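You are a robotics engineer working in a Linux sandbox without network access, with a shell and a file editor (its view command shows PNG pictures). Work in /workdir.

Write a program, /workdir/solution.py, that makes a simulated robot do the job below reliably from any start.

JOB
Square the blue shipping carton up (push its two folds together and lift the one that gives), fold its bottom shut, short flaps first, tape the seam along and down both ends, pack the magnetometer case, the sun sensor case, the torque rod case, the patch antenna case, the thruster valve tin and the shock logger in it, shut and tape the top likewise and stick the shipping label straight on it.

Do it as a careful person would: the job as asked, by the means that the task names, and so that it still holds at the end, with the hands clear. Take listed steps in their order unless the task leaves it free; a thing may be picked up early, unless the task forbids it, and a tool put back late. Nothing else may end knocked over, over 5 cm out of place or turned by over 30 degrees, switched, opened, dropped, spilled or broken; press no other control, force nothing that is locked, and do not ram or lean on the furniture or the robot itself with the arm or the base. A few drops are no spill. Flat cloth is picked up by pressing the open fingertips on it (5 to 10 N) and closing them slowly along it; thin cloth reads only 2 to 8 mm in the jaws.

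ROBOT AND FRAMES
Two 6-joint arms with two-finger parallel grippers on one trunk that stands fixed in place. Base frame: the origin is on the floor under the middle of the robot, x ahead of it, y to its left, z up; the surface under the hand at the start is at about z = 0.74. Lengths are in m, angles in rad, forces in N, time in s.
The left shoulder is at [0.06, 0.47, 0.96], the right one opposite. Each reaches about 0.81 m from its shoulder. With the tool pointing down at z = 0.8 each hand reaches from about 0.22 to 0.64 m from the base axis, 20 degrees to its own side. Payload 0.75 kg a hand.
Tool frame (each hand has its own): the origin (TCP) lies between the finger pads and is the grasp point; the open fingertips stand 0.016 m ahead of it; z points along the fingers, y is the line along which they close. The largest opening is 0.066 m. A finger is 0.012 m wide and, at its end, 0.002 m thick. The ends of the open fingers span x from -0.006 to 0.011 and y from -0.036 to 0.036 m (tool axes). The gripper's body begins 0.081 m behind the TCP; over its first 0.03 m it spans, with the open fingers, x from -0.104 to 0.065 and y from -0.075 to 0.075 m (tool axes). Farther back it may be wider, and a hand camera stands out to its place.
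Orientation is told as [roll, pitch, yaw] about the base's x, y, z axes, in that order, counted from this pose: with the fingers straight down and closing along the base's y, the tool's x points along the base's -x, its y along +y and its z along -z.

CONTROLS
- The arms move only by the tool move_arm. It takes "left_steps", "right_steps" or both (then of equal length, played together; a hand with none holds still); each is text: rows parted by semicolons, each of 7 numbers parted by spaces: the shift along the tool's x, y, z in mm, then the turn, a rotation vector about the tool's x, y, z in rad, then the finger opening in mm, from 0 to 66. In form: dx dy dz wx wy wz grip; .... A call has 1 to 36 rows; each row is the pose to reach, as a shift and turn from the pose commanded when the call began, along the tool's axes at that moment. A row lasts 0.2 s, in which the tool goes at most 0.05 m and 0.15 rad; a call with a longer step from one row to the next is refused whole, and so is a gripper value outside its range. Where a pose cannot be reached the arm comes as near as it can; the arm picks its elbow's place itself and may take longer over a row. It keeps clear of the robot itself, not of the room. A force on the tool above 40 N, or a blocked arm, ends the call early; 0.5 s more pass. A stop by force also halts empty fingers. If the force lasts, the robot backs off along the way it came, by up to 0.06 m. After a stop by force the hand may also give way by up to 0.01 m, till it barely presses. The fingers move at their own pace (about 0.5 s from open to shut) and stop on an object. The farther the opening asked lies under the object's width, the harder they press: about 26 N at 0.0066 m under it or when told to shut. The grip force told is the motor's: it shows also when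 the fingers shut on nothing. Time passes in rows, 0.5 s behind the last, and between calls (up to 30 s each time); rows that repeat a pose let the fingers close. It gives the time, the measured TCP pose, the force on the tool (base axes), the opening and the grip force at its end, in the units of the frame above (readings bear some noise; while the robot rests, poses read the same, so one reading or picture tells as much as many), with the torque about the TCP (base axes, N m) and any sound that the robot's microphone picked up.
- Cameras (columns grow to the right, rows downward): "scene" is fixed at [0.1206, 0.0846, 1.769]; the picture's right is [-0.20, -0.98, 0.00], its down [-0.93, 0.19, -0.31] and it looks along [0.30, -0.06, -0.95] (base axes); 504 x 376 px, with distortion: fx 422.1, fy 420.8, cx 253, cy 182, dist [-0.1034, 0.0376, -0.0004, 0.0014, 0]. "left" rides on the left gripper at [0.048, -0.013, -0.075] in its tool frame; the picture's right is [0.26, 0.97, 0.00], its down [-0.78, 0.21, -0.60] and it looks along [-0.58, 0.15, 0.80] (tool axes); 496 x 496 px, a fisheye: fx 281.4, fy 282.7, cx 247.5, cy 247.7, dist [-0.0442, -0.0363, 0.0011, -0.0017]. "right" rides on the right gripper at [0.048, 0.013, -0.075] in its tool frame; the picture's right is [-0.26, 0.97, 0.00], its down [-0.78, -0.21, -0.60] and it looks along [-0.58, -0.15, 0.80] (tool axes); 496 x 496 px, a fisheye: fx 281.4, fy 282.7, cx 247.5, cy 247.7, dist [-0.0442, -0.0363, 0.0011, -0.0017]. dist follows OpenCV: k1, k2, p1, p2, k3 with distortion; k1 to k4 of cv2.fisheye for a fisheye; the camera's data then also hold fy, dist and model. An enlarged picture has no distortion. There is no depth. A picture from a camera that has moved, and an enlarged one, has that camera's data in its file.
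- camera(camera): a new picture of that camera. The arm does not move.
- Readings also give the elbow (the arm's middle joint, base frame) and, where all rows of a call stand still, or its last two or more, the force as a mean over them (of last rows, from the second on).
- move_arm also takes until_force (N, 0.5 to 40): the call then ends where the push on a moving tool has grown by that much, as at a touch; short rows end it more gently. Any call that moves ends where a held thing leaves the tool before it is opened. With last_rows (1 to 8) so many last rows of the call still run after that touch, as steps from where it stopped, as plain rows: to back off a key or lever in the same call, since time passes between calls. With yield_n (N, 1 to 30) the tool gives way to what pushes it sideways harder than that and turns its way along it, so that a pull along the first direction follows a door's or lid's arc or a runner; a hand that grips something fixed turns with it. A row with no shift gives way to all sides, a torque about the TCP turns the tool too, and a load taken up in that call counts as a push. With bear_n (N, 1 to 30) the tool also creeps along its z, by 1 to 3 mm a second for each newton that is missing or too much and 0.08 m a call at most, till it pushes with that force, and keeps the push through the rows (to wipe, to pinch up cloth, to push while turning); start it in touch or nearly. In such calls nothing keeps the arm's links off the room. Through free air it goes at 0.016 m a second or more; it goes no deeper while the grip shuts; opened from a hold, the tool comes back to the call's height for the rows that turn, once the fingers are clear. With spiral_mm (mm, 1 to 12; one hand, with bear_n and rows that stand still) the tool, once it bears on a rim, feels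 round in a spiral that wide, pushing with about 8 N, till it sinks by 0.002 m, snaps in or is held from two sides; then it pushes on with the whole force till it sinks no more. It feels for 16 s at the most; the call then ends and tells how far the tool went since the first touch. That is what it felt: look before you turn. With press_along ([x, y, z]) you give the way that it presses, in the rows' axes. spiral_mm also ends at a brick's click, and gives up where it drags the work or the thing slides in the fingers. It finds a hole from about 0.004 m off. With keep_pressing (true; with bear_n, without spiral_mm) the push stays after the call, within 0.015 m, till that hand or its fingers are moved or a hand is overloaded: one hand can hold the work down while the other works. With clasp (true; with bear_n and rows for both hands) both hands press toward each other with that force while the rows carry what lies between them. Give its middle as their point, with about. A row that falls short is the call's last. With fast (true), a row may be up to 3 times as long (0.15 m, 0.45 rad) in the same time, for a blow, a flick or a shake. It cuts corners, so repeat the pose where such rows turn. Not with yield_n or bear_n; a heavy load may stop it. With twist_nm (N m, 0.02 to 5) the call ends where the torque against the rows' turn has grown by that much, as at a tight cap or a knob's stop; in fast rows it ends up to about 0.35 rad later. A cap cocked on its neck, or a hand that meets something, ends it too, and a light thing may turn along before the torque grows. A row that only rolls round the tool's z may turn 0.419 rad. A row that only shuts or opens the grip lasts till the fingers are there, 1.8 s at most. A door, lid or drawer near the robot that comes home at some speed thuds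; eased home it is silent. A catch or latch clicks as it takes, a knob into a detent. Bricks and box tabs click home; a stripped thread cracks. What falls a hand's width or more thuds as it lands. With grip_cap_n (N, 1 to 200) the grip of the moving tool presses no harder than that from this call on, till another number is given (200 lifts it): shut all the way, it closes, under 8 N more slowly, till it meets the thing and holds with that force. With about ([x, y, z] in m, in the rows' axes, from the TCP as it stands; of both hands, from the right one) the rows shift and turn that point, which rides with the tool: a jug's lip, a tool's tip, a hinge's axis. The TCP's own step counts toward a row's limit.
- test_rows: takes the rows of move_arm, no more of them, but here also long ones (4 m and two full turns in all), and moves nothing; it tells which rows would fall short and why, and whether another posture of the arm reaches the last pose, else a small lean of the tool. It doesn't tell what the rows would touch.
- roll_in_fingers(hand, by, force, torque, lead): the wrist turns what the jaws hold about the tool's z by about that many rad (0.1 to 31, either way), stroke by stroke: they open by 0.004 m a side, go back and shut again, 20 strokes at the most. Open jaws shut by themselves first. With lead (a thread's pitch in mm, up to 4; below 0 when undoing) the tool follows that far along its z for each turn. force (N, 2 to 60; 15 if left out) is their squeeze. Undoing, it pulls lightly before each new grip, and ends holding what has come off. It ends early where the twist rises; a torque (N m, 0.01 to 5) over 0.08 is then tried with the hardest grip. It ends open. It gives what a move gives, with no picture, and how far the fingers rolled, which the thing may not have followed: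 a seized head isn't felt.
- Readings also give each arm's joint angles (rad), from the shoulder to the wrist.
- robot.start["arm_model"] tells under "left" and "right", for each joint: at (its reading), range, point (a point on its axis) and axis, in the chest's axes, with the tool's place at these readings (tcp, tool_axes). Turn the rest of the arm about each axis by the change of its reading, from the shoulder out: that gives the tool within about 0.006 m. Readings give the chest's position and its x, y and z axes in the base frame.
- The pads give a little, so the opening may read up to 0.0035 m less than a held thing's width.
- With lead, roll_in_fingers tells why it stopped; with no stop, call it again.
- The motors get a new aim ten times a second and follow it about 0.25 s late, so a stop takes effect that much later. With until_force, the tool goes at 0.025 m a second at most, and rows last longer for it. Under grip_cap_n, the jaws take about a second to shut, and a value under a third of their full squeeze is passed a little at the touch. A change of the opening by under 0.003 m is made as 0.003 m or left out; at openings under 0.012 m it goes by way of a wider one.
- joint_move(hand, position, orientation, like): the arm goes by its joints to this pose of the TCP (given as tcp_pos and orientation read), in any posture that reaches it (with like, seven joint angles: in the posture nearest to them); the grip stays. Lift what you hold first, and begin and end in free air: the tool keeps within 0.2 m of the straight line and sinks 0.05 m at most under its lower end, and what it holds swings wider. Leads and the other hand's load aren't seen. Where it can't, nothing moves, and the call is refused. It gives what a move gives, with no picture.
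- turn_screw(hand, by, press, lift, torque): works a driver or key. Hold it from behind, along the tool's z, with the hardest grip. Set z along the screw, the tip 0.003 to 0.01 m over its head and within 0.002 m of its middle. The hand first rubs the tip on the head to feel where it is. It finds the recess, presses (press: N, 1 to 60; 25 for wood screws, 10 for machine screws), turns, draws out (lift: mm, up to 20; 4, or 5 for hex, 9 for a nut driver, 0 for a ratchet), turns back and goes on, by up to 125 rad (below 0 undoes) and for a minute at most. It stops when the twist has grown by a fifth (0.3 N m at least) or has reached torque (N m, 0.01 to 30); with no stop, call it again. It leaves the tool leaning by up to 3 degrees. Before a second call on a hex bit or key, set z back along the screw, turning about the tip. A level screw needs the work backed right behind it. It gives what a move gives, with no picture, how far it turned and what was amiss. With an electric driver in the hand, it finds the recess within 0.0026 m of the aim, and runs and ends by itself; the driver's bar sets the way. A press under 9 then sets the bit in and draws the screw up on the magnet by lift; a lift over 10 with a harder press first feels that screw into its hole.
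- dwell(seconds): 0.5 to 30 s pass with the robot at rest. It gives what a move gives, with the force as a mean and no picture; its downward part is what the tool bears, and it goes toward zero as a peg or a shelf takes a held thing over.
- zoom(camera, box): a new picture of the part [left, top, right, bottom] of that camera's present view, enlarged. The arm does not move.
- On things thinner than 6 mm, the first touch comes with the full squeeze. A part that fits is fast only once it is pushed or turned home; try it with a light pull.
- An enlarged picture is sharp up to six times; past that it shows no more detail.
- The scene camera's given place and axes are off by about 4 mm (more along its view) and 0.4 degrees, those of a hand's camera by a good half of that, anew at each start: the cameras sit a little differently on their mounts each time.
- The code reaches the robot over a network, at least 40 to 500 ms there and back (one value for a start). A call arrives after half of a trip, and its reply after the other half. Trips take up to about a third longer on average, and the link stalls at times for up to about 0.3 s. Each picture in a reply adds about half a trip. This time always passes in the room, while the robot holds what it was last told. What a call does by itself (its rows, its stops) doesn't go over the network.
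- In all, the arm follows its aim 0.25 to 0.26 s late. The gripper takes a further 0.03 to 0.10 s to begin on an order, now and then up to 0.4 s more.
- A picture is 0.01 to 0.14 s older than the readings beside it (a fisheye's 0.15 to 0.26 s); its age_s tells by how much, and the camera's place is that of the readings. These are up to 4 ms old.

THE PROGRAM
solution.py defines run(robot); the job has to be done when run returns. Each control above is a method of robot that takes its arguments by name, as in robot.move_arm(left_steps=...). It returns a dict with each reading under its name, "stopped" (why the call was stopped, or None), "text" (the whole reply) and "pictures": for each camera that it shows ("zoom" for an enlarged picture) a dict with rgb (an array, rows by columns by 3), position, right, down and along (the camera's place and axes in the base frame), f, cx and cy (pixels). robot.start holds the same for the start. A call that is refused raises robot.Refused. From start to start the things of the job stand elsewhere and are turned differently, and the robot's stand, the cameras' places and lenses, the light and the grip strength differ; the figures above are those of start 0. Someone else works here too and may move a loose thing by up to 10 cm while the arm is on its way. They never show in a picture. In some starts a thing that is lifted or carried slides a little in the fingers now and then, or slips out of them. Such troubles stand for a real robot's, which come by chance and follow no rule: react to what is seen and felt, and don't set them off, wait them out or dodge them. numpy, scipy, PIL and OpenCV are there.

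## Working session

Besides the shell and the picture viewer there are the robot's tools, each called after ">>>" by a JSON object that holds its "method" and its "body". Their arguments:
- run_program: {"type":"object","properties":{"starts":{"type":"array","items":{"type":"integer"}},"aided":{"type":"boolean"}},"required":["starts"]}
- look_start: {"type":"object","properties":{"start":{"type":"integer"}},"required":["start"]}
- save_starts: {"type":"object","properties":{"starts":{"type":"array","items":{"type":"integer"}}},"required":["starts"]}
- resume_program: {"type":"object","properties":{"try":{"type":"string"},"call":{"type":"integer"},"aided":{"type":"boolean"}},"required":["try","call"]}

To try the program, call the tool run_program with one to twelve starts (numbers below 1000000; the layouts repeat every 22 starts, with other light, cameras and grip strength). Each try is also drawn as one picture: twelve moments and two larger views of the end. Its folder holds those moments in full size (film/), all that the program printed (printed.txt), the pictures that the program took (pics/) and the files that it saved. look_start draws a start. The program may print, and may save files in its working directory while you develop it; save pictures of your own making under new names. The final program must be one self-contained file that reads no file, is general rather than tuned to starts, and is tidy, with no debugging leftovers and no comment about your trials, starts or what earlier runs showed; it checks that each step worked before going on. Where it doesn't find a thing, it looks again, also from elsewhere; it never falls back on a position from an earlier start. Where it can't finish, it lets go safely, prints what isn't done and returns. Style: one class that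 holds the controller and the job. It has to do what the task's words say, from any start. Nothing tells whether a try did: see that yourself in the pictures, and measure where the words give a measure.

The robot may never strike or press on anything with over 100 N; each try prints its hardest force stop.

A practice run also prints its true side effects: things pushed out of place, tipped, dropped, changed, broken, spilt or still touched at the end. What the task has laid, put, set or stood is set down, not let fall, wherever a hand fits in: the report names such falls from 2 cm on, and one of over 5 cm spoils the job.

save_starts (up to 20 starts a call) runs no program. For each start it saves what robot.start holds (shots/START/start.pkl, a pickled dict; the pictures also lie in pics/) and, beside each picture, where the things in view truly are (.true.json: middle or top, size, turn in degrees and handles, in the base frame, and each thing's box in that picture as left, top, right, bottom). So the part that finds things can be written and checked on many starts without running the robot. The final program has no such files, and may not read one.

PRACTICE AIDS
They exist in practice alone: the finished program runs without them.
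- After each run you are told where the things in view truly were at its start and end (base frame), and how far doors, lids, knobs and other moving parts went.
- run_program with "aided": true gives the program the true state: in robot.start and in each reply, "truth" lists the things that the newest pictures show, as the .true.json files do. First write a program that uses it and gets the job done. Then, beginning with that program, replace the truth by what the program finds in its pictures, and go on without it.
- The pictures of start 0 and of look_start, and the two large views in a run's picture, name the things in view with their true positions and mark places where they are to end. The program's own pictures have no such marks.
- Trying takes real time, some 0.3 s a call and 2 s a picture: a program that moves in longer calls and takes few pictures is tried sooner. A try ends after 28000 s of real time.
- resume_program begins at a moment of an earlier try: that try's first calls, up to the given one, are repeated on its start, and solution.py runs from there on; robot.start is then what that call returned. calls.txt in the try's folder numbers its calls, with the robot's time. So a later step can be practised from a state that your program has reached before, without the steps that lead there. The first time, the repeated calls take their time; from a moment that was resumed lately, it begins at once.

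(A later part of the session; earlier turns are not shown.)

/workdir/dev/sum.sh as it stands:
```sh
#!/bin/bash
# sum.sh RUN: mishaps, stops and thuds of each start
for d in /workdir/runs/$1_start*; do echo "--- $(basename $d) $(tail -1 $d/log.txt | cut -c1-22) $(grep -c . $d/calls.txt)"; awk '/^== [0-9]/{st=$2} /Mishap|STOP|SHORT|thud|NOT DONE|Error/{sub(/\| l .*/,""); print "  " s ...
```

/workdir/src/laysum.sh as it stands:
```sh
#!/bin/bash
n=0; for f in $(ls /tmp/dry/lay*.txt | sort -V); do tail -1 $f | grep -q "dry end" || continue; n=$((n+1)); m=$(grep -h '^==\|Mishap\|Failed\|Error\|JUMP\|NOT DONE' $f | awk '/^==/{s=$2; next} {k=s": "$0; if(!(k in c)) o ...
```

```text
truly, at the start (base frame, m): blue shipping carton middle [0.289, 0.018, 0.742], turned -76.0 degrees; magnetometer case middle [0.463, 0.297, 0.754], turned -53.0 degrees; blue shipping carton inside top [0.245, 0.007, 0.828], turned -76.0 degrees; sun sensor case middle [0.333, 0.276, 0.753], turned -154.0 degrees; torque rod case middle [0.591, 0.309, 0.754], turned 17.0 degrees; patch antenna case middle [0.527, 0.196, 0.751], turned -44.0 degrees; thruster valve tin middle [0.522, 0.037, 0.756], turned -171.0 degrees; shock logger middle [0.4, 0.415, 0.75], turned -13.0 degrees; shipping label middle [0.677, -0.356, 0.815], turned -88.0 degrees; blue shipping carton back wall middle [0.33, -0.147, 0.752], turned to 178.0 degrees (shut 90.0, open 0.0); blue shipping carton back top flap middle [0.421, -0.124, 0.752], turned to 0.0 degrees (shut 90.0, open 0.0); blue shipping carton front top flap middle [0.38, 0.041, 0.742], turned to 0.0 degrees (shut 90.0, open 0.0); blue shipping carton left wall middle [0.28, 0.052, 0.749], turned to 2.0 degrees (shut 90.0, open 0.0); blue shipping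 carton left top flap middle [0.367, 0.074, 0.749], turned to 0.0 degrees (shut 90.0, open 0.0); blue shipping carton back bottom flap middle [0.239, -0.169, 0.752], turned to 0.0 degrees (shut 90.0, open 0.0); blue shipping carton front bottom flap middle [0.198, -0.005, 0.742], turned to 0.0 degrees (shut 90.0, open 0.0)
truly, at the end (base frame, m): blue shipping carton middle [0.39, -0.024, 0.792], turned -32.0 degrees; magnetometer case middle [0.426, -0.104, 0.761], turned 143.0 degrees; blue shipping carton inside top [0.344, -0.098, 0.748], turned -32.0 degrees; sun sensor case middle [0.36, -0.058, 0.758], turned 148.0 degrees; torque rod case middle [0.384, -0.159, 0.761], turned -26.0 degrees; patch antenna case middle [0.295, -0.017, 0.758], turned -118.0 degrees; shock logger middle [0.254, -0.078, 0.757], turned -38.0 degrees; shipping label middle [0.315, -0.126, 0.845], turned 58.0 degrees
truly, parts that move: blue shipping carton back wall turns from 90 (shut) to 0 (open) degrees: 178 at the start, 45 to 178 on the way, 89.2 at the end; blue shipping carton back top flap turns from 90 (shut) to 0 (open) degrees: 0 at the start, -1.8 to 90.3 on the way, 90 at the end; blue shipping carton front top flap turns from 90 (shut) to 0 (open) degrees: 0 at the start, -0.7 to 90.3 on the way, 90.2 at the end; blue shipping carton left wall turns from 90 (shut) to 0 (open) degrees: 2 at the start, 2 to 92.1 on the way, 90.8 at the end; blue shipping carton left top flap turns from 90 (shut) to 0 (open) degrees: 0 at the start, 0 to 143.6 on the way, 89.9 at the end; blue shipping carton back bottom flap turns from 90 (shut) to 0 (open) degrees: 0 at the start, -1 to 90.3 on the way, 90 at the end; blue shipping carton front bottom flap turns from 90 (shut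) to 0 (open) degrees: 0 at the start, -0.3 to 90.3 on the way, 90 at the end; blue shipping carton left bottom flap turns from 90 (shut) to 0 (open) degrees: 0 at the start, 0 to 150.1 on the way, 89.8 at the end

start 175: the program ran to its end; ended at 1743 s after 638 calls; force stops 0; side effects: none; picture: runs/147_start175/film.png
truly, at the start (base frame, m): magnetometer case middle [0.417, 0.339, 0.754], turned -151.0 degrees; blue shipping carton inside top [0.406, -0.053, 0.828], turned -106.0 degrees; sun sensor case middle [0.548, 0.326, 0.753], turned 133.0 degrees; torque rod case middle [0.59, 0.104, 0.754], turned -58.0 degrees; patch antenna case middle [0.491, 0.129, 0.751], turned 123.0 degrees; thruster valve tin middle [0.309, 0.13, 0.756], turned 179.0 degrees; shock logger middle [0.399, 0.216, 0.75], turned 135.0 degrees; shipping label middle [0.776, -0.412, 0.815], turned -110.0 degrees; blue shipping carton back bottom flap middle [0.311, -0.202, 0.752], turned to 0.0 degrees (shut 90.0, open 0.0); blue shipping carton front bottom flap middle [0.359, -0.039, 0.742], turned to 0.0 degrees (shut 90.0, open 0.0); blue shipping carton back wall middle [0.401, -0.229, 0.752], turned to 178.0 degrees (shut 90.0, open 0.0); blue shipping carton left bottom flap middle [0.373, -0.007, 0.749], turned to 0.0 degrees (shut 90.0, open 0.0); blue shipping carton left wall middle [0.459, -0.032, 0.749], turned to 2.0 degrees (shut 90.0, open 0.0); blue shipping carton back top flap middle [0.491, -0.255, 0.752], turned to 0.0 degrees (shut 90.0, open 0.0); blue shipping carton front top flap middle [0.539, -0.092, 0.742], turned to 0.0 degrees (shut 90.0, open 0.0); blue shipping carton left top flap middle [0.545, -0.057, 0.749],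 turned to 0.0 degrees (shut 90.0, open 0.0)
truly, at the end (base frame, m): blue shipping carton middle [0.389, -0.031, 0.792], turned -32.0 degrees; magnetometer case middle [0.424, -0.114, 0.761], turned 144.0 degrees; blue shipping carton inside top [0.343, -0.105, 0.748], turned -32.0 degrees; sun sensor case middle [0.363, -0.072, 0.758], turned -34.0 degrees; torque rod case middle [0.382, -0.166, 0.761], turned -26.0 degrees; patch antenna case middle [0.293, -0.03, 0.758], turned 152.0 degrees; thruster valve tin middle [0.315, -0.134, 0.759], turned -113.0 degrees; shock logger middle [0.254, -0.093, 0.757], turned -29.0 degrees; shipping label middle [0.318, -0.136, 0.846], turned 58.0 degrees; red tape gun middle [0.422, -0.506, 0.769], turned -24.0 degrees
truly, parts that move: blue shipping carton back bottom flap turns from 90 (shut) to 0 (open) degrees: 0 at the start, 0 to 90.3 on the way, 90 at the end; blue shipping carton front bottom flap turns from 90 (shut) to 0 (open) degrees: 0 at the start, -0.7 to 90.3 on the way, 90 at the end; blue shipping carton back wall turns from 90 (shut) to 0 (open) degrees: 178 at the start, 45 to 178 on the way, 89.3 at the end; blue shipping carton left bottom flap turns from 90 (shut) to 0 (open) degrees: 0 at the start, 0 to 149.6 on the way, 89.8 at the end; blue shipping carton left wall turns from 90 (shut) to 0 (open) degrees: 2 at the start, 2 to 92.1 on the way, 90.7 at the end; blue shipping carton back top flap turns from 90 (shut) to 0 (open) degrees: 0 at the start, -0.8 to 90.3 on the way, 89.9 at the end; blue shipping carton front top flap turns from 90 (shut) to 0 (open) degrees: 0 at the start, -1.1 to 90.3 on the way, 90.2 at the end; blue shipping carton left top flap turns from 90 (shut) to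 0 (open) degrees: 0 at the start, 0 to 143.5 on the way, 89.9 at the end

start 176: the program ran to its end; ended at 1434 s after 585 calls; force stops 0; side effects: none; picture: runs/147_start176/film.png
truly, at the start (base frame, m): blue shipping carton middle [0.391, -0.018, 0.742], turned -96.0 degrees; magnetometer case middle [0.532, 0.235, 0.754], turned -41.0 degrees; blue shipping carton inside top [0.346, -0.013, 0.828], turned -96.0 degrees; sun sensor case middle [0.585, 0.082, 0.753], turned 87.0 degrees; torque rod case middle [0.401, 0.359, 0.754], turned -23.0 degrees; patch antenna case middle [0.442, 0.158, 0.751], turned 100.0 degrees; thruster valve tin middle [0.303, 0.316, 0.756], turned 8.0 degrees; shock logger middle [0.333, 0.212, 0.75], turned 44.0 degrees; shipping label middle [0.658, -0.362, 0.815], turned -92.0 degrees; blue shipping carton back wall middle [0.374, -0.187, 0.752], turned to 178.0 degrees (shut 90.0, open 0.0); blue shipping carton front bottom flap middle [0.297, -0.008, 0.742], turned to 0.0 degrees (shut 90.0, open 0.0); blue shipping carton left wall middle [0.394, 0.017, 0.749], turned to 2.0 degrees (shut 90.0, open 0.0); blue shipping carton back bottom flap middle [0.28, -0.177, 0.752], turned to 0.0 degrees (shut 90.0, open 0.0); blue shipping carton left bottom flap middle [0.305, 0.026, 0.749], turned to 0.0 degrees (shut 90.0, open 0.0); blue shipping carton front top flap middle [0.484, -0.027, 0.742], turned to 0.0 degrees (shut 90.0, open 0.0); blue shipping carton left top flap middle [0.483, 0.009, 0.749], turned to 0.0 degrees (shut 90.0, open 0.0)
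truly, at the end (base frame, m): blue shipping carton middle [0.4, -0.032, 0.792], turned -30.0 degrees; magnetometer case middle [0.436, -0.113, 0.761], turned 147.0 degrees; blue shipping carton inside top [0.357, -0.107, 0.748], turned -30.0 degrees; torque rod case middle [0.394, -0.17, 0.761], turned 152.0 degrees; patch antenna case middle [0.307, -0.033, 0.758], turned 66.0 degrees; thruster valve tin middle [0.323, -0.132, 0.761], turned 65.0 degrees; shock logger middle [0.268, -0.094, 0.757], turned -35.0 degrees; shipping label middle [0.331, -0.139, 0.845], turned 60.0 degrees
truly, parts that move: blue shipping carton back wall turns from 90 (shut) to 0 (open) degrees: 178 at the start, 45 to 178 on the way, 89.3 at the end; blue shipping carton front bottom flap turns from 90 (shut) to 0 (open) degrees: 0 at the start, 0 to 90.3 on the way, 90 at the end; blue shipping carton left wall turns from 90 (shut) to 0 (open) degrees: 2 at the start, 2 to 92.1 on the way, 90.7 at the end; blue shipping carton back bottom flap turns from 90 (shut) to 0 (open) degrees: 0 at the start, 0 to 90.3 on the way, 90 at the end; blue shipping carton left bottom flap turns from 90 (shut) to 0 (open) degrees: 0 at the start, 0 to 150 on the way, 89.7 at the end; blue shipping carton front top flap turns from 90 (shut) to 0 (open) degrees: 0 at the start, -0.3 to 90.3 on the way, 90.2 at the end; blue shipping carton left top flap turns from 90 (shut) to 0 (open) degrees: 0 at the start, 0 to 143.6 on the way, 89.9 at the end; blue shipping carton back top flap turns from 90 (shut) to 0 (open) degrees: 0 at the start, -0.9 to 90.3 on the way, 89.9 at the end

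start 183: the program ran to its end; ended at 1624 s after 594 calls; force stops 0; side effects: none; picture: runs/147_start183/film.png
truly, at the start (base frame, m): blue shipping carton middle [0.379, 0.074, 0.742], turned -55.0 degrees; magnetometer case middle [0.307, 0.267, 0.754], turned -166.0 degrees; blue shipping carton inside top [0.342, 0.048, 0.828], turned -55.0 degrees; sun sensor case middle [0.552, 0.356, 0.753], turned 92.0 degrees; torque rod case middle [0.553, 0.222, 0.754], turned 79.0 degrees; patch antenna case middle [0.644, 0.179, 0.751], turned -129.0 degrees; thruster valve tin middle [0.355, 0.476, 0.756], turned 112.0 degrees; shock logger middle [0.287, 0.362, 0.75], turned 60.0 degrees; shipping label middle [0.67, -0.312, 0.815], turned -101.0 degrees; blue shipping carton left top flap middle [0.433, 0.154, 0.749], turned to 0.0 degrees (shut 90.0, open 0.0); blue shipping carton left bottom flap middle [0.285, 0.051, 0.749], turned to 0.0 degrees (shut 90.0, open 0.0); blue shipping carton front bottom flap middle [0.301, 0.02, 0.742], turned to 0.0 degrees (shut 90.0, open 0.0); blue shipping carton front top flap middle [0.456, 0.127, 0.742], turned to 0.0 degrees (shut 90.0, open 0.0); blue shipping carton left wall middle [0.359, 0.103, 0.749], turned to 2.0 degrees (shut 90.0, open 0.0); blue shipping carton back bottom flap middle [0.398, -0.119, 0.752], turned to 0.0 degrees (shut 90.0, open 0.0); blue shipping carton back wall middle [0.475, -0.066, 0.752], turned to 178.0 degrees (shut 90.0, open 0.0)
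truly, at the end (base frame, m): blue shipping carton middle [0.385, -0.031, 0.792], turned -31.0 degrees; magnetometer case middle [0.424, -0.113, 0.761], turned 145.0 degrees; blue shipping carton inside top [0.34, -0.105, 0.748], turned -31.0 degrees; sun sensor case middle [0.355, -0.07, 0.758], turned -33.0 degrees; torque rod case middle [0.381, -0.166, 0.761], turned 155.0 degrees; patch antenna case middle [0.292, -0.031, 0.758], turned 60.0 degrees; thruster valve tin middle [0.311, -0.134, 0.759], turned 180.0 degrees; shock logger middle [0.254, -0.091, 0.757], turned -36.0 degrees; shipping label middle [0.313, -0.134, 0.845], turned 59.0 degrees
truly, parts that move: blue shipping carton left top flap turns from 90 (shut) to 0 (open) degrees: 0 at the start, 0 to 143.6 on the way, 89.9 at the end; blue shipping carton left bottom flap turns from 90 (shut) to 0 (open) degrees: 0 at the start, 0 to 150 on the way, 89.8 at the end; blue shipping carton front bottom flap turns from 90 (shut) to 0 (open) degrees: 0 at the start, 0 to 90.3 on the way, 90 at the end; blue shipping carton front top flap turns from 90 (shut) to 0 (open) degrees: 0 at the start, -0.6 to 90.3 on the way, 90.2 at the end; blue shipping carton left wall turns from 90 (shut) to 0 (open) degrees: 2 at the start, 2 to 92.9 on the way, 90.8 at the end; blue shipping carton back bottom flap turns from 90 (shut) to 0 (open) degrees: 0 at the start, -0.5 to 90.3 on the way, 90 at the end; blue shipping carton back wall turns from 90 (shut) to 0 (open) degrees: 178 at the start, 45 to 178 on the way, 89.2 at the end; blue shipping carton back top flap turns from 90 (shut) to 0 (open) degrees: 0 at the start, -0.9 to 90.3 on the way, 90 at the end

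start 205: the program ran to its end; ended at 239 s after 115 calls; force stops 5, the hardest at 48 N; side effects: ship carton left bottom is still touched; picture: runs/147_start205/film.png
truly, at the start (base frame, m): blue shipping carton middle [0.379, 0.074, 0.742], turned -55.0 degrees; magnetometer case middle [0.307, 0.267, 0.754], turned -166.0 degrees; blue shipping carton inside top [0.342, 0.048, 0.828], turned -55.0 degrees; sun sensor case middle [0.552, 0.356, 0.753], turned 92.0 degrees; torque rod case middle [0.553, 0.222, 0.754], turned 79.0 degrees; patch antenna case middle [0.644, 0.179, 0.751], turned -129.0 degrees; thruster valve tin middle [0.355, 0.476, 0.756], turned 112.0 degrees; shock logger middle [0.287, 0.362, 0.75], turned 60.0 degrees; shipping label middle [0.67, -0.312, 0.815], turned -101.0 degrees; blue shipping carton left top flap middle [0.433, 0.154, 0.749], turned to 0.0 degrees (shut 90.0, open 0.0); blue shipping carton left bottom flap middle [0.285, 0.051, 0.749], turned to 0.0 degrees (shut 90.0, open 0.0); blue shipping carton front bottom flap middle [0.301, 0.02, 0.742], turned to 0.0 degrees (shut 90.0, open 0.0); blue shipping carton front top flap middle [0.456, 0.127, 0.742], turned to 0.0 degrees (shut 90.0, open 0.0); blue shipping carton back bottom flap middle [0.398, -0.119, 0.752], turned to 0.0 degrees (shut 90.0, open 0.0); blue shipping carton left wall middle [0.359, 0.103, 0.749], turned to 2.0 degrees (shut 90.0, open 0.0); blue shipping carton back wall middle [0.475, -0.066, 0.752], turned to 178.0 degrees (shut 90.0, open 0.0)
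truly, at the end (base frame, m): blue shipping carton middle [0.313, 0.222, 0.76], turned -63.0 degrees; magnetometer case middle [0.25, 0.355, 0.754], turned -168.0 degrees; blue shipping carton inside top [0.275, 0.195, 0.846], turned -63.0 degrees; sun sensor case middle [0.552, 0.356, 0.753], turned 92.0 degrees; torque rod case middle [0.553, 0.222, 0.754], turned 79.0 degrees; patch antenna case middle [0.644, 0.179, 0.751], turned -129.0 degrees; thruster valve tin middle [0.355, 0.476, 0.756], turned 112.0 degrees; shock logger middle [0.273, 0.404, 0.75], turned 12.0 degrees; shipping label middle [0.67, -0.312, 0.815], turned -101.0 degrees
truly, parts that move: blue shipping carton left top flap turns from 90 (shut) to 0 (open) degrees: 0 at the start, 0 to 0.9 on the way, 0.9 at the end; blue shipping carton left bottom flap turns from 90 (shut) to 0 (open) degrees: 0 at the start, 0 to 1.9 on the way, 0.9 at the end; blue shipping carton front bottom flap turns from 90 (shut) to 0 (open) degrees: 0 at the start, -1.7 to 0.1 on the way, -0.6 at the end; blue shipping carton front top flap turns from 90 (shut) to 0 (open) degrees: 0 at the start, -1 to 0.2 on the way, -1 at the end; blue shipping carton back bottom flap turns from 90 (shut) to 0 (open) degrees: 0 at the start, -4 to 0 on the way, -1.2 at the end; blue shipping carton left wall turns from 90 (shut) to 0 (open) degrees: 2 at the start, 2 to 2 on the way, 2 at the end; blue shipping carton back wall turns from 90 (shut) to 0 (open) degrees: 178 at the start, 178 to 178 on the way, 178 at the end; blue shipping carton back top flap turns from 90 (shut) to 0 (open) degrees: 0 at the start, 0 to 0.6 on the way, 0.5 at the end
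NOT DONE square the carton up
```

```bash
cd /workdir; dev/sum.sh 147 | grep -v SHORT | cut -c1-170; awk '/checkpoint s2/{p=1} p' runs/147_start205/log.txt | cut -c1-200 | head -50; src/laysum.sh
```

```text
--- 147_start167 [697] t=1706 end | l [ 697
  3: [109] t=203 STOP stopped in row 2 (right hand): the force on the tool passed its limit at 40 N (the readings are from 
  3: [134] t=259 STOP stopped in row 2 (right hand): the force on the tool passed its limit at 40 N (the readings are from 
--- 147_start168 [580] t=1612 end | l [ 580
--- 147_start169 [577] t=1454 end | l [ 577
--- 147_start170 [591] t=1422 end | l [ 591
--- 147_start171 [607] t=1404 end | l [ 607
--- 147_start172 [638] t=1739 end | l [ 638
  14: [496] t=1327 STOP stopped in row 7 (right hand): the arm was blocked; the commanded pose is now the measured one 
  14: Mishap: the tape gun was stopped.
--- 147_start173 [708] t=1620 end | l [ 708
--- 147_start174 [627] t=1653 end | l [ 627
  13: Mishap: the shock logger isn't between the fingers.
--- 147_start175 [638] t=1743 end | l [ 638
  10: Mishap: the fingers don't get round the torque rod case.
--- 147_start176 [585] t=1434 end | l [ 585
--- 147_start183 [594] t=1623 end | l [ 594
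  7: [253] t=700 STOP stopped in row 2 (left hand): the held thing left the tool; the commanded pose is now the measured o 
--- 147_start205 [115] t=236 end | l [0 115
  3: Mishap: there is no room to reach the folds.
  3: [91] t=202 STOP stopped in row 9 (left hand): the force on the tool passed its limit at 48 N (the readings are from  
  3: [94] t=206 STOP stopped in row 8 (left hand): the force on the tool passed its limit at 45 N (the readings are from  
  3: [97] t=210 STOP stopped in row 10 (left hand): the force on the tool passed its limit at 43 N (the readings are from 
  3: [100] t=214 STOP stopped in row 6 (left hand): the force on the tool passed its limit at 48 N (the readings are from  
  3: [103] t=218 STOP stopped in row 6 (left hand): the force on the tool passed its limit at 46 N (the readings are from  
  3: Mishap: there is no room to reach the folds.
  3: Mishap: there is no room to reach the folds.
  3: Mishap: there is no room to reach the folds.
  3: NOT DONE square the carton up
checkpoint s2 call 47
== 3 square the carton up
  [48] fit carton scene 0.99 [0.436 0.008 0.747] 124.7 [ 2.  0.  0. -0.  0.] 
  easiest take the magnetometer case ['T', 0.05, 0] {'l': (0.86, [-0.7, 0.1, 2.2, 0.0, 0.8, -0.9])}
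  easiest take the sun sensor case ['T', 0.045, 0] {'l': (0.98, [-0.2, 0.7, 1.3, 0.0, 1.2, -1.8])}
  easiest take the torque rod case ['T', 0.028, 0] {'l': (0.81, [-0.5, 0.9, 0.9, 0.0, 1.3, -1.8])}
  easiest take the patch antenna case ['T', 0.052, -24] {'l': (0.59, [-0.5, 0.8, 1.2, 0.0, 0.8, 0.3])}
  easiest take the thruster valve tin ['T', 0.048, 0] {'l': (0.98, [0.0, 0.1, 2.2, 0.0, 0.8, 1.6])}
  easiest take the shock logger ['T', 0.036, 0] {'l': (0.99, [-0.4, -0.0, 2.4, 0.0, 0.8, -1.5])}
  easiest reach the folds [0.035, 28, -45, 0, 0, 0] {'l': (0.99, [-0.7, 0.3, 2.3, -0.9, 0.5, 0.3])}
  easiest reach the folds [0.035, 28, -45, 0, 0, 0] {'r': (0.46, [0.4, 0.7, 1.4, 0.6, 0.8, 0.2])}
  [52] fit carton left 0.98 [0.435 0.007 0.747] 124.9 [ 2. -0.  0. -0.  0.] [ 0.6  0.1  0.3 -1.3 -4.2  1.8]
  [54] fit carton right 1.01 [0.435 0.007 0.747] 124.7 [ 2. -0.  0. -0.  0.] [-1.1 -0.9  0.5  4.6 -2.4  1.6]
[55] t=96 mv | l [0.283 0.166 0.746] e[ 1 -1  0] F[-2  3  3] g0.0/25 | r [ 0.533 -0.176  0.757] e[-1  0 -1] F[-3 -1  3] g36.0
[56] t=98 mv | l [0.283 0.166 0.741] e[ 2 -1  0] F[-2  3  3] g0.0/25 | r [ 0.534 -0.175  0.755] e[1 2 5] F[-9 -4  8] g36.0
[57] t=99 mv | l [0.283 0.166 0.739] e[ 2 -2  0] F[-4  4  6] g0.0/25 | r [ 0.536 -0.174  0.755] e[2 2 7] F[-8 -3  8] g36.0
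[58] t=100 mv | l [0.284 0.165 0.739] e[ 2 -2  2] F[-6  8 12] g0.0/25 | r [ 0.54  -0.173  0.756] e[ 6  3 10] F[-3 -1  9] g36.0
[59] t=102 mv | l [0.287 0.158 0.743] e[0 0 0] F[-3  3  2] g0.0/24 | r [ 0.529 -0.169  0.758] e[ 1 -1  0] F[ 8  2 -4] g36.0
[60] t=104 mv | l [0.292 0.155 0.745] e[-13  11 -13] F[-14  21  -3] g0.0/25 | r [ 0.524 -0.17   0.756] e[ 25 -33   1] F[  8 -18   4] g37.8/6
[61] t=108 mv | l [0.289 0.158 0.744] e[-12  10 -10] F[-9 12  0] g0.0/25 | r [ 0.519 -0.161  0.82 ] e[ 25 -29   4] F[  8 -16  -1] g37.4/5
[62] t=110 mv | l [0.292 0.155 0.745] e[-15  13 -15] F[-16  22  -6] g0.0/25 | r [ 0.518 -0.169  0.812] e[ 36 -46   1] F[ 15 -22   4] g38.5/8
[63] t=113 mv | l [0.291 0.155 0.745] e[-7  5 -7] F[-6  9 -4] g0.0/26 | r [ 0.526 -0.167  0.757] e[ 15 -18   1] F[  0 -10   1] g37.1/3
[64] t=116 mv | l [0.271 0.185 0.744] e[ 1  2 -1] F[ 2 -3 -4] g0.0/27 | r [ 0.545 -0.192  0.755] e[0 0 2] F[-7 -3  3] g36.0
  [65] fit carton scene 0.99 [0.411 0.035 0.747] 122.3 [ 2. -0.  0.  0.  0.] 
[66] t=124 mv | l [0.27  0.186 0.744] e[0 2 0] F[ 2  0 -1] g0.0/27 | r [ 0.413 -0.019  0.767] e[11 12 42] F[ -7 -13  34] g35.3
[67] t=127 mv | l [0.267 0.201 0.752] e[ 8 -9  8] F[ 12 -19  -7] g0.0/27 | r [ 0.404 -0.008  0.766] e[ 2 23 42] F[-6  4 25] g33.1
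[68] t=132 mv | l [0.261 0.208 0.749] e[ 2 -2  5] F[ 2 -2 -2] g0.0/28 | r [ 0.513 -0.169  0.784] e[1 0 2] F[-7 -2  1] g36.0
[69] t=134 mv | l [0.254 0.218 0.746] e[ 1 -1  1] F[ 4 -3 -3] g0.0/28 | r [ 0.516 -0.169  0.757] e[4 0 3] F[-3 -1  2] g36.0
  [70] fit carton scene 0.97 [0.388 0.063 0.747] 120.0 [2. 0. 0. 0. 0.] 
[71] t=142 mv | l [0.252 0.22  0.746] e[-1  1  1] F[ 1  2 -1] g0.0/28 | r [0.39  0.007 0.766] e[12 12 43] F[ -7 -14  34] g35.6
[72] t=144 mv | l [0.25  0.235 0.752] e[ 7 -9  8] F[ 10 -17  -7] g0.0/28 | r [0.382 0.018 0.766] e[ 4 23 43] F[-5  4 26] g33.1
[73] t=149 mv | l [0.243 0.243 0.75 ] e[ 1 -1  5] F[ 1 -2  0] g0.0/29 | r [ 0.479 -0.145  0.78 ] e[-1  0 -2] F[ 5  3 -3] g36.0
[74] t=151 mv | l [0.238 0.252 0.747] e[0 0 2] F[ 2 -2 -3] g0.0/29 | r [ 0.478 -0.147  0.754] e[-2 -2  0] F[-8 -6  8] g36.0
  [75] fit carton scene 0.92 [0.363 0.09  0.747] 116.8 [2. 0. 0. 0. 0.] 
[76] t=159 mv | l [0.236 0.254 0.747] e[-2  1  2] F[ 0  3 -1] g0.0/29 | r [0.362 0.034 0.766] e[11 14 44] F[ -6 -14  34] g35.6
[77] t=161 mv | l [0.238 0.269 0.752] e[ 9 -9  8] F[ 11 -19  -3] g0.0/28 | r [0.355 0.044 0.766] e[ 3 24 44] F[-5  4 24] g33.1
[78] t=166 mv | l [0.23  0.276 0.749] e[ 1 -2  5] F[ 4 -3  0] g0.0/29 | r [ 0.444 -0.123  0.781] e[-1  0 -1] F[ 6  4 -4] g36.0
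[79] t=171 mv | l [0.206 0.322 0.828] e[-2  1 -1] F[ 4 -3 -3] g0.0/25 | r [ 0.467 -0.167  0.861] e[1 1 0] F[-1  0 -3] g36.0
  [82] fit carton scene 0.40 [0.384 0.096 0.747] 114.9 [ 6. -0.  0. -0.  0.] 
  [82] fit carton scene 0.71 [0.359 0.151 0.817] 114.5 [ 7. -0. -0.  0.  0.] 
  [82] fit carton scene 0.73 [0.359 0.151 0.798] 114.7 [ 7. -0. -0.  0.  0.] 
  [82] fit carton scene 0.47 [0.376 0.115 0.773] 114.4 [ 6.  0. -0.  0.  0.] 
  [82] fit carton scene 0.40 [0.38  0.104 0.747] 114.7 [ 6. -0.  0. -1.  0.] 
  [82] fit carton scene 0.40 [0.309 0.163 0.828] 115.2 [95.  0.  0.  0.  0.] 
NOTE slide_flat [0.359 0.151]
NOTE to [0.359 0.151]
Mishap: there is no room to reach the folds.
  [84] fit carton scene 0.74 [0.36  0.152 0.754] 114.4 [ 5. -0.  0. -0.  0.] 
  [84] fit carton scene 0.36 [0.34  0.19  0.817] 114.7 [60.  0.  1. -0.  0.] 
  [84] fit carton scene 0.71 [0.359 0.151 0.798] 114.6 [ 6. -0.  0.  0.  0.] 
lay8 3: JUMP left 0.5625576779762299 x1; 
lay22 10: Mishap: there is no room to take the torque rod case. x4; 10: NOT DONE pack the torque rod case x2; 
28 done
```

```bash
cd /workdir/src; cat 50_square.py; ./laysum.sh 2>/dev/null | tail -40; ps aux | grep -c "dry.py"
```

```text
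    # ------------------------------------------------------------ squaring up

    def shear(self):
        """The angle between the carton's walls: 0 when it is flat."""
        return self.state[PART[FOLDS]][0]

    def lying(self):
        """Of the carton on its side: the middle of the wall on the table, and the way along it to the left."""
        T = self.where(CARTON)
        return vec(*(T[:2, 3] + T[:2, 0] * WIDTH / 2 * math.cos(self.shear())), TABLE), T[:3, 0]

    def sheared(self, degrees, drift=0):
        """The pose and the folds' angles of the carton on its side, opened by so much and pushed to the right."""
        foot, u = self.lying()
        middle = foot + UP * CARD - u * drift + WIDTH / 2 * (UP * math.sin(rad(degrees)) - u * math.cos(rad(degrees)))
        return facing(middle, np.cross(UP, u), x=u), (degrees, 0, 0, 0, 0)

    def see_lying(self):
        """Measure where the carton lies and how far it has opened. Near square, only a side view tells that."""
        self.see_guesses([self.sheared(degrees) for degrees in (math.degrees(self.shear()), 60, 40, 20, 2, 90)], LYING)
        if self.shear() > rad(75) and self.look_from_above(LEFT, self.where(CARTON)[:3, 3], 0.3, (0.7, -0.4)):
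            self.expect_carton(*self.sheared(math.degrees(self.shear())), LYING)
            self.see(CARTON, LEFT, 0.03)
            self.park(LEFT)

    def square_up(self):
        """Open the flat carton. It gives only to a push at the height of its creases, so a few heights are tried."""
        self.see_lying()
        for heights in ((0, 0), (-0.001, -0.0015), (0.001, 0.0015), (-0.001, 0.0015), (0.001, -0.0015)) * 2:
            for _ in range(3):
                if self.shear() > rad(12) or self.room_to_open(self.where(CARTON)) or not self.slide_flat():
                    break
            if self.shear() < rad(12):
                self.lift_fold(heights)
            if self.shear() > rad(12):
                self.overbend()
            if self.shear() > rad(84):
                return
        raise Failed("the carton doesn't stay square")

    def room_to_open(self, T):
        """Tells whether the flat carton, at a pose, would be clear of the robot's stand and have its folds in reach."""
        actual = self.where(CARTON)
        self.expect(CARTON, T)
        try:
            return corners(self.boxes(CARTON))[..., 0].min() > 0.18 and self.to_folds((0, 0)) and self.to_folds()
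        except Failed:
            return False
        finally:
            self.expect(CARTON, actual)

    def slide_flat(self):
        """Slide the flat carton by the fingertips to a place where it can be opened. Tells whether there is one."""
        T, boxes = self.where(CARTON), self.boxes(CARTON)
        others = balls_round(self.surroundings(CARTON, "table", "platform"))
        spots = [facing((x, y, T[2, 3]), (-1, 0, 0), x=(0, 1, 0))
                 for x in (0.36, 0.39, 0.34, 0.43) for y in (-0.07, -0.03, -0.11, 0.01, -0.15)]
        clear = (spot for spot in spots
                 if all(clearance(others, placed(blend(T, spot, t) @ inverse(T), boxes)) > 0 for t in (0.5, 0.75, 1)))
        goal, paths = next(filter(self.room_to_open, clear), None), {}

        def path(hand, along, across, tilt):
            start = self.where(CARTON)
            tip = vec(*apply(start, (along, 0, across))[:2], TABLE + 0.024)
            H = pointing(tip, unit((tip - SHOULDER[hand]) * (1, 1, 0)), tilt, x=-UP)
            on = [blend(start, goal, t) @ inverse(start) @ H for t in np.linspace(0, 1, 5)]
            return [shifted(on[0], UP * 0.05), *on, shifted(on[-1], UP * 0.05)]

        def plan():
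            goals = {}
            for hand, side in SIDES:
                choices = itertools.product((0.1 * side, 0.15 * side), (0, -0.04, 0.04, 0.09), (25, 40, 10))
                paths[hand], q = self.easiest("slide the flat carton", [path(hand, *choice) for choice in choices],
                                              lambda poses: {hand: poses}, CARTON, "table", opening=0.03, most=0.7)
                goals[hand] = q[hand], 0.03
            return goals

        if goal is None:
            return False
        self.approach(CARTON, plan)
        self.move({hand: paths[hand][1] for hand in HANDS}, 0.06)
        depths = self.lower_onto({hand: paths[hand][1] for hand in HANDS}, np.arange(0.004, 0.035, 0.003))
        self.move({hand: [shifted(H, -UP * depths[hand]) for H in paths[hand][2:-1]] for hand in HANDS}, 0.03)
        self.move({hand: shifted(self.at(hand), UP * 0.06) for hand in HANDS}, 0.06)
        self.park(*HANDS)
        self.see_guesses([(blend(T, goal, t), (2, 0, 0, 0, 0)) for t in (1, 0.7, 0.3, 0)], LYING)
        return True

    def lower_onto(self, poses, depths):
        """Lower hands step by step below some poses, each till it bears on something. Gives how far they went."""
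        free, gone = {hand: self.reading[hand + "_force"][2] for hand in poses}, {}
        for depth in depths:
            high = [hand for hand in poses if self.reading[hand + "_force"][2] < free[hand] + 10]
            if high:
                gone.update(dict.fromkeys(high, depth))
                self.move({hand: shifted(poses[hand], -UP * depth) for hand in high}, 0.012, rest=1)
        return gone

    def at_fold(self, hand, angle, out=0.0, up=0.0):
        """A hand at its fold when the carton is sheared to so many degrees.

        The left fingers prop their fold, and in the end push the carton along. Of the right ones the lower is at
        the crease, or, with some depth, behind the wall while the upper is on the top.
        """
        (foot, u), (along, tilt, skew, drift, height, depth) = self.lying(), self.stance[hand]
        foot = foot + np.cross(UP, u) * along - u * np.interp(angle, (64, 80), (0, drift)) + UP * (height + up)
        skewed = rot(UP * rad(np.interp(angle, (50, 80), (skew, skew / 2 * (hand == LEFT))))) @ u
        if hand == LEFT:
            tip = foot + u * (LENGTH / 2 + 0.004 + out) + UP * np.interp(angle, (54, 64), (0.0025, 0.012))
            return pointing(tip, -skewed, np.interp(angle, (70, 88), (tilt, 44 + abs(skew) / 10)), y=skewed)
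        tilt = np.interp(angle, (30, 70, 100, 135), (tilt, 32, 32, 24))
        slant = max(rad(angle), SQUARE - rad(tilt))
        wall = WIDTH * (UP * math.sin(rad(angle)) - u * math.cos(rad(angle)))
        behind = depth * (ASTRIDE * math.sin(rad(tilt)) / math.sin(slant) - CARD)
        tip = foot - u * (LENGTH / 2 + 0.003 + out) + UP * CARD + wall
        tip += behind * (u * math.cos(slant) - UP * math.sin(slant))
        return pointing(tip, skewed, tilt, y=skewed) @ pose((0, ASTRIDE / 2, 0))

    def to_folds(self, heights=None):
        """Each hand's joint angles and opening beside its fold, held so that it can follow that fold.

        With heights it is to lift the fold, and without to bend the carton past square.
        """
        start, goals = math.degrees(self.shear()), {}
        drifts = [0] if heights else np.clip(self.lying()[0][1] + 0.04, 0.04, 0.11) + vec(0, 0.04, -0.04)

        def sweep(choice):
            self.stance[hand] = choice
            return {hand: [self.at_fold(hand, start, 0.012, 0.05), self.at_fold(hand, start, 0.012)]
                    + [self.at_fold(hand, angle) for angle in np.linspace(start, end, 13)]
                    + [self.at_fold(hand, end, 0.06, 0.1)]}

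        ends, depth = ((66, 75), 0) if heights else ((88, 135), 1)
        for hand, height, end, opening in zip(HANDS, heights or (0, 0), ends, (0, ASTRIDE)):
            choices = [(along, tilt, skew, drift, height, depth)
                       for tilt in (28, 20) for skew in (0, -25, 25, -45, 45)
                       for drift in (drifts if hand == LEFT else self.stance[LEFT][3:4])
                       for along in (0, 0.035, -0.035)]
            self.stance[hand], q = self.easiest("reach the folds", choices, sweep, CARTON, "table", opening=opening)
            goals[hand] = q[hand], opening
        return goals

    def bend(self, angles, share=1.0, hands=HANDS, speed=0.06, rest=0):
        """Follow the folds through some angles, pushing with a share of the force that this takes."""
        paths, u = {hand: [] for hand in hands}, self.lying()[1]
        for angle in angles:
            inward = np.interp(angle, (12, 26, 60, 80, 88, 105, 135), (19, 15, 8, 8, 18, 16, 10))
            onward = np.interp(angle, (2, 90, 135), (0, 6.5, 9))
            force = share * rot(np.cross(UP, u) * rad(angle)) @ (u * inward + UP * onward)
            for hand in hands:
                push = force if hand == RIGHT else -u * (force @ u)
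                paths[hand].append(self.pressing(hand, self.at_fold(hand, angle), push))
        return self.move(paths, speed, rest)

    def leave_folds(self, degrees, *hands):
        """Draw hands back from the carton, which is then sheared by about so much."""
        u = self.lying()[1]
        self.move({hand: [shifted(self.at(hand), u * (out if hand == LEFT else -out) + UP * up)
                          for out, up in ((0.008, 0.004), (0.05, 0.08))] for hand in hands}, 0.08)
        self.expect_carton(*self.sheared(degrees, self.stance[RIGHT][3]), LYING)
        self.stance[RIGHT] = self.stance[RIGHT][:3] + (0,) + self.stance[RIGHT][4:]
        self.park(*hands)

    def free_fingers(self):
        """Draw the hands off the flat carton. If it comes with one of them, the other holds it down meanwhile."""
        for _ in range(3):
            foot, u = self.lying()
            self.move({hand: self.at_fold(hand, 0, 0.03, 0.002) for hand in HANDS}, 0.03)
            self.loosen(CARTON)
            self.see(CARTON, SCENE, 0.04)
            came = (self.lying()[0] - foot) @ u
            if abs(came) < 0.012:
                return
            hand = RIGHT if came > 0 else LEFT
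            over = [self.at_fold(hand, 0, out, 0.03) for out in (0.03, -0.15)]
            self.move({hand: over + [self.pressing(hand, self.at_fold(hand, 0, -0.15, 0.004), -UP * 15)]}, 0.05)
            self.move({OTHER[hand]: self.at_fold(OTHER[hand], 0, 0.02, 0.002)}, 0.02, rest=2)
            self.move({hand: over[::-1]}, 0.06)

    def lift_fold(self, heights):
        """Push the two folds together and lift the right one; push harder if the whole carton rises with it."""
        def span():
            return math.dist(self.at(LEFT)[:3, 3], apply(self.at(RIGHT), (0, -ASTRIDE / 2, 0)))

        self.approach(CARTON, lambda: self.to_folds(heights))
        start = math.degrees(self.shear())
        self.move({hand: [self.at_fold(hand, start, 0.01, 0.05), self.at_fold(hand, 1, 0.01, 0.003)]
                   for hand in HANDS}, 0.08)
        self.lower_onto({hand: self.at_fold(hand, 0, 0.01) for hand in HANDS}, (0.002, 0.004, 0.006))
        for hand in HANDS:
            self.touches_table(hand)
        gives = (self.move({hand: [self.at_fold(hand, start, out) for out in (0.01, 0)] for hand in HANDS}, 0.02)
                 and self.bend([start], speed=0.03) and span() > LENGTH + WIDTH - 0.015)
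        if gives:
            before = span()
            gives = self.bend(np.linspace(start, 26, 7)[1:], speed=0.04)
            if gives and before - span() < 0.005:
                gives = self.bend([26], 1.5, speed=0.02, rest=3)
            gives = gives and 0.005 < before - span() < 0.028
            if gives and self.bend(range(30, 76, 5), rest=15):
                self.bend((68, 60, 52, 44), 0.2)
            else:
                self.bend(np.linspace(26, start, 5), 0.6)
        if not gives:
            self.free_fingers()
        self.leave_folds(25 if gives else start, *HANDS)
        self.see_lying()

    def overbend(self):
        """Bend the carton far past square, as it springs back by some 50 degrees."""
        self.approach(CARTON, self.to_folds)
        start = math.degrees(self.shear()) - 2
        self.move({hand: [self.at_fold(hand, start, 0.012, up) for up in (0.05, 0)] for hand in HANDS}, 0.06)
        if self.bend([start], 0.5) and self.bend(np.linspace(start + 4, 88, 14)):
            self.leave_folds(88, LEFT)
            if self.bend(range(92, 138, 4), 1, [RIGHT], rest=20):
                self.bend(range(132, 95, -6), 0.6, [RIGHT])
                self.bend((92, 86), 0.1, [RIGHT])
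            self.leave_folds(90, RIGHT)
        else:
            self.leave_folds(start, *HANDS)
        self.see_lying()
lay8 3: JUMP left 0.5625576779762299 x1; 
lay22 10: Mishap: there is no room to take the torque rod case. x4; 10: NOT DONE pack the torque rod case x2; 
29 done
4
```

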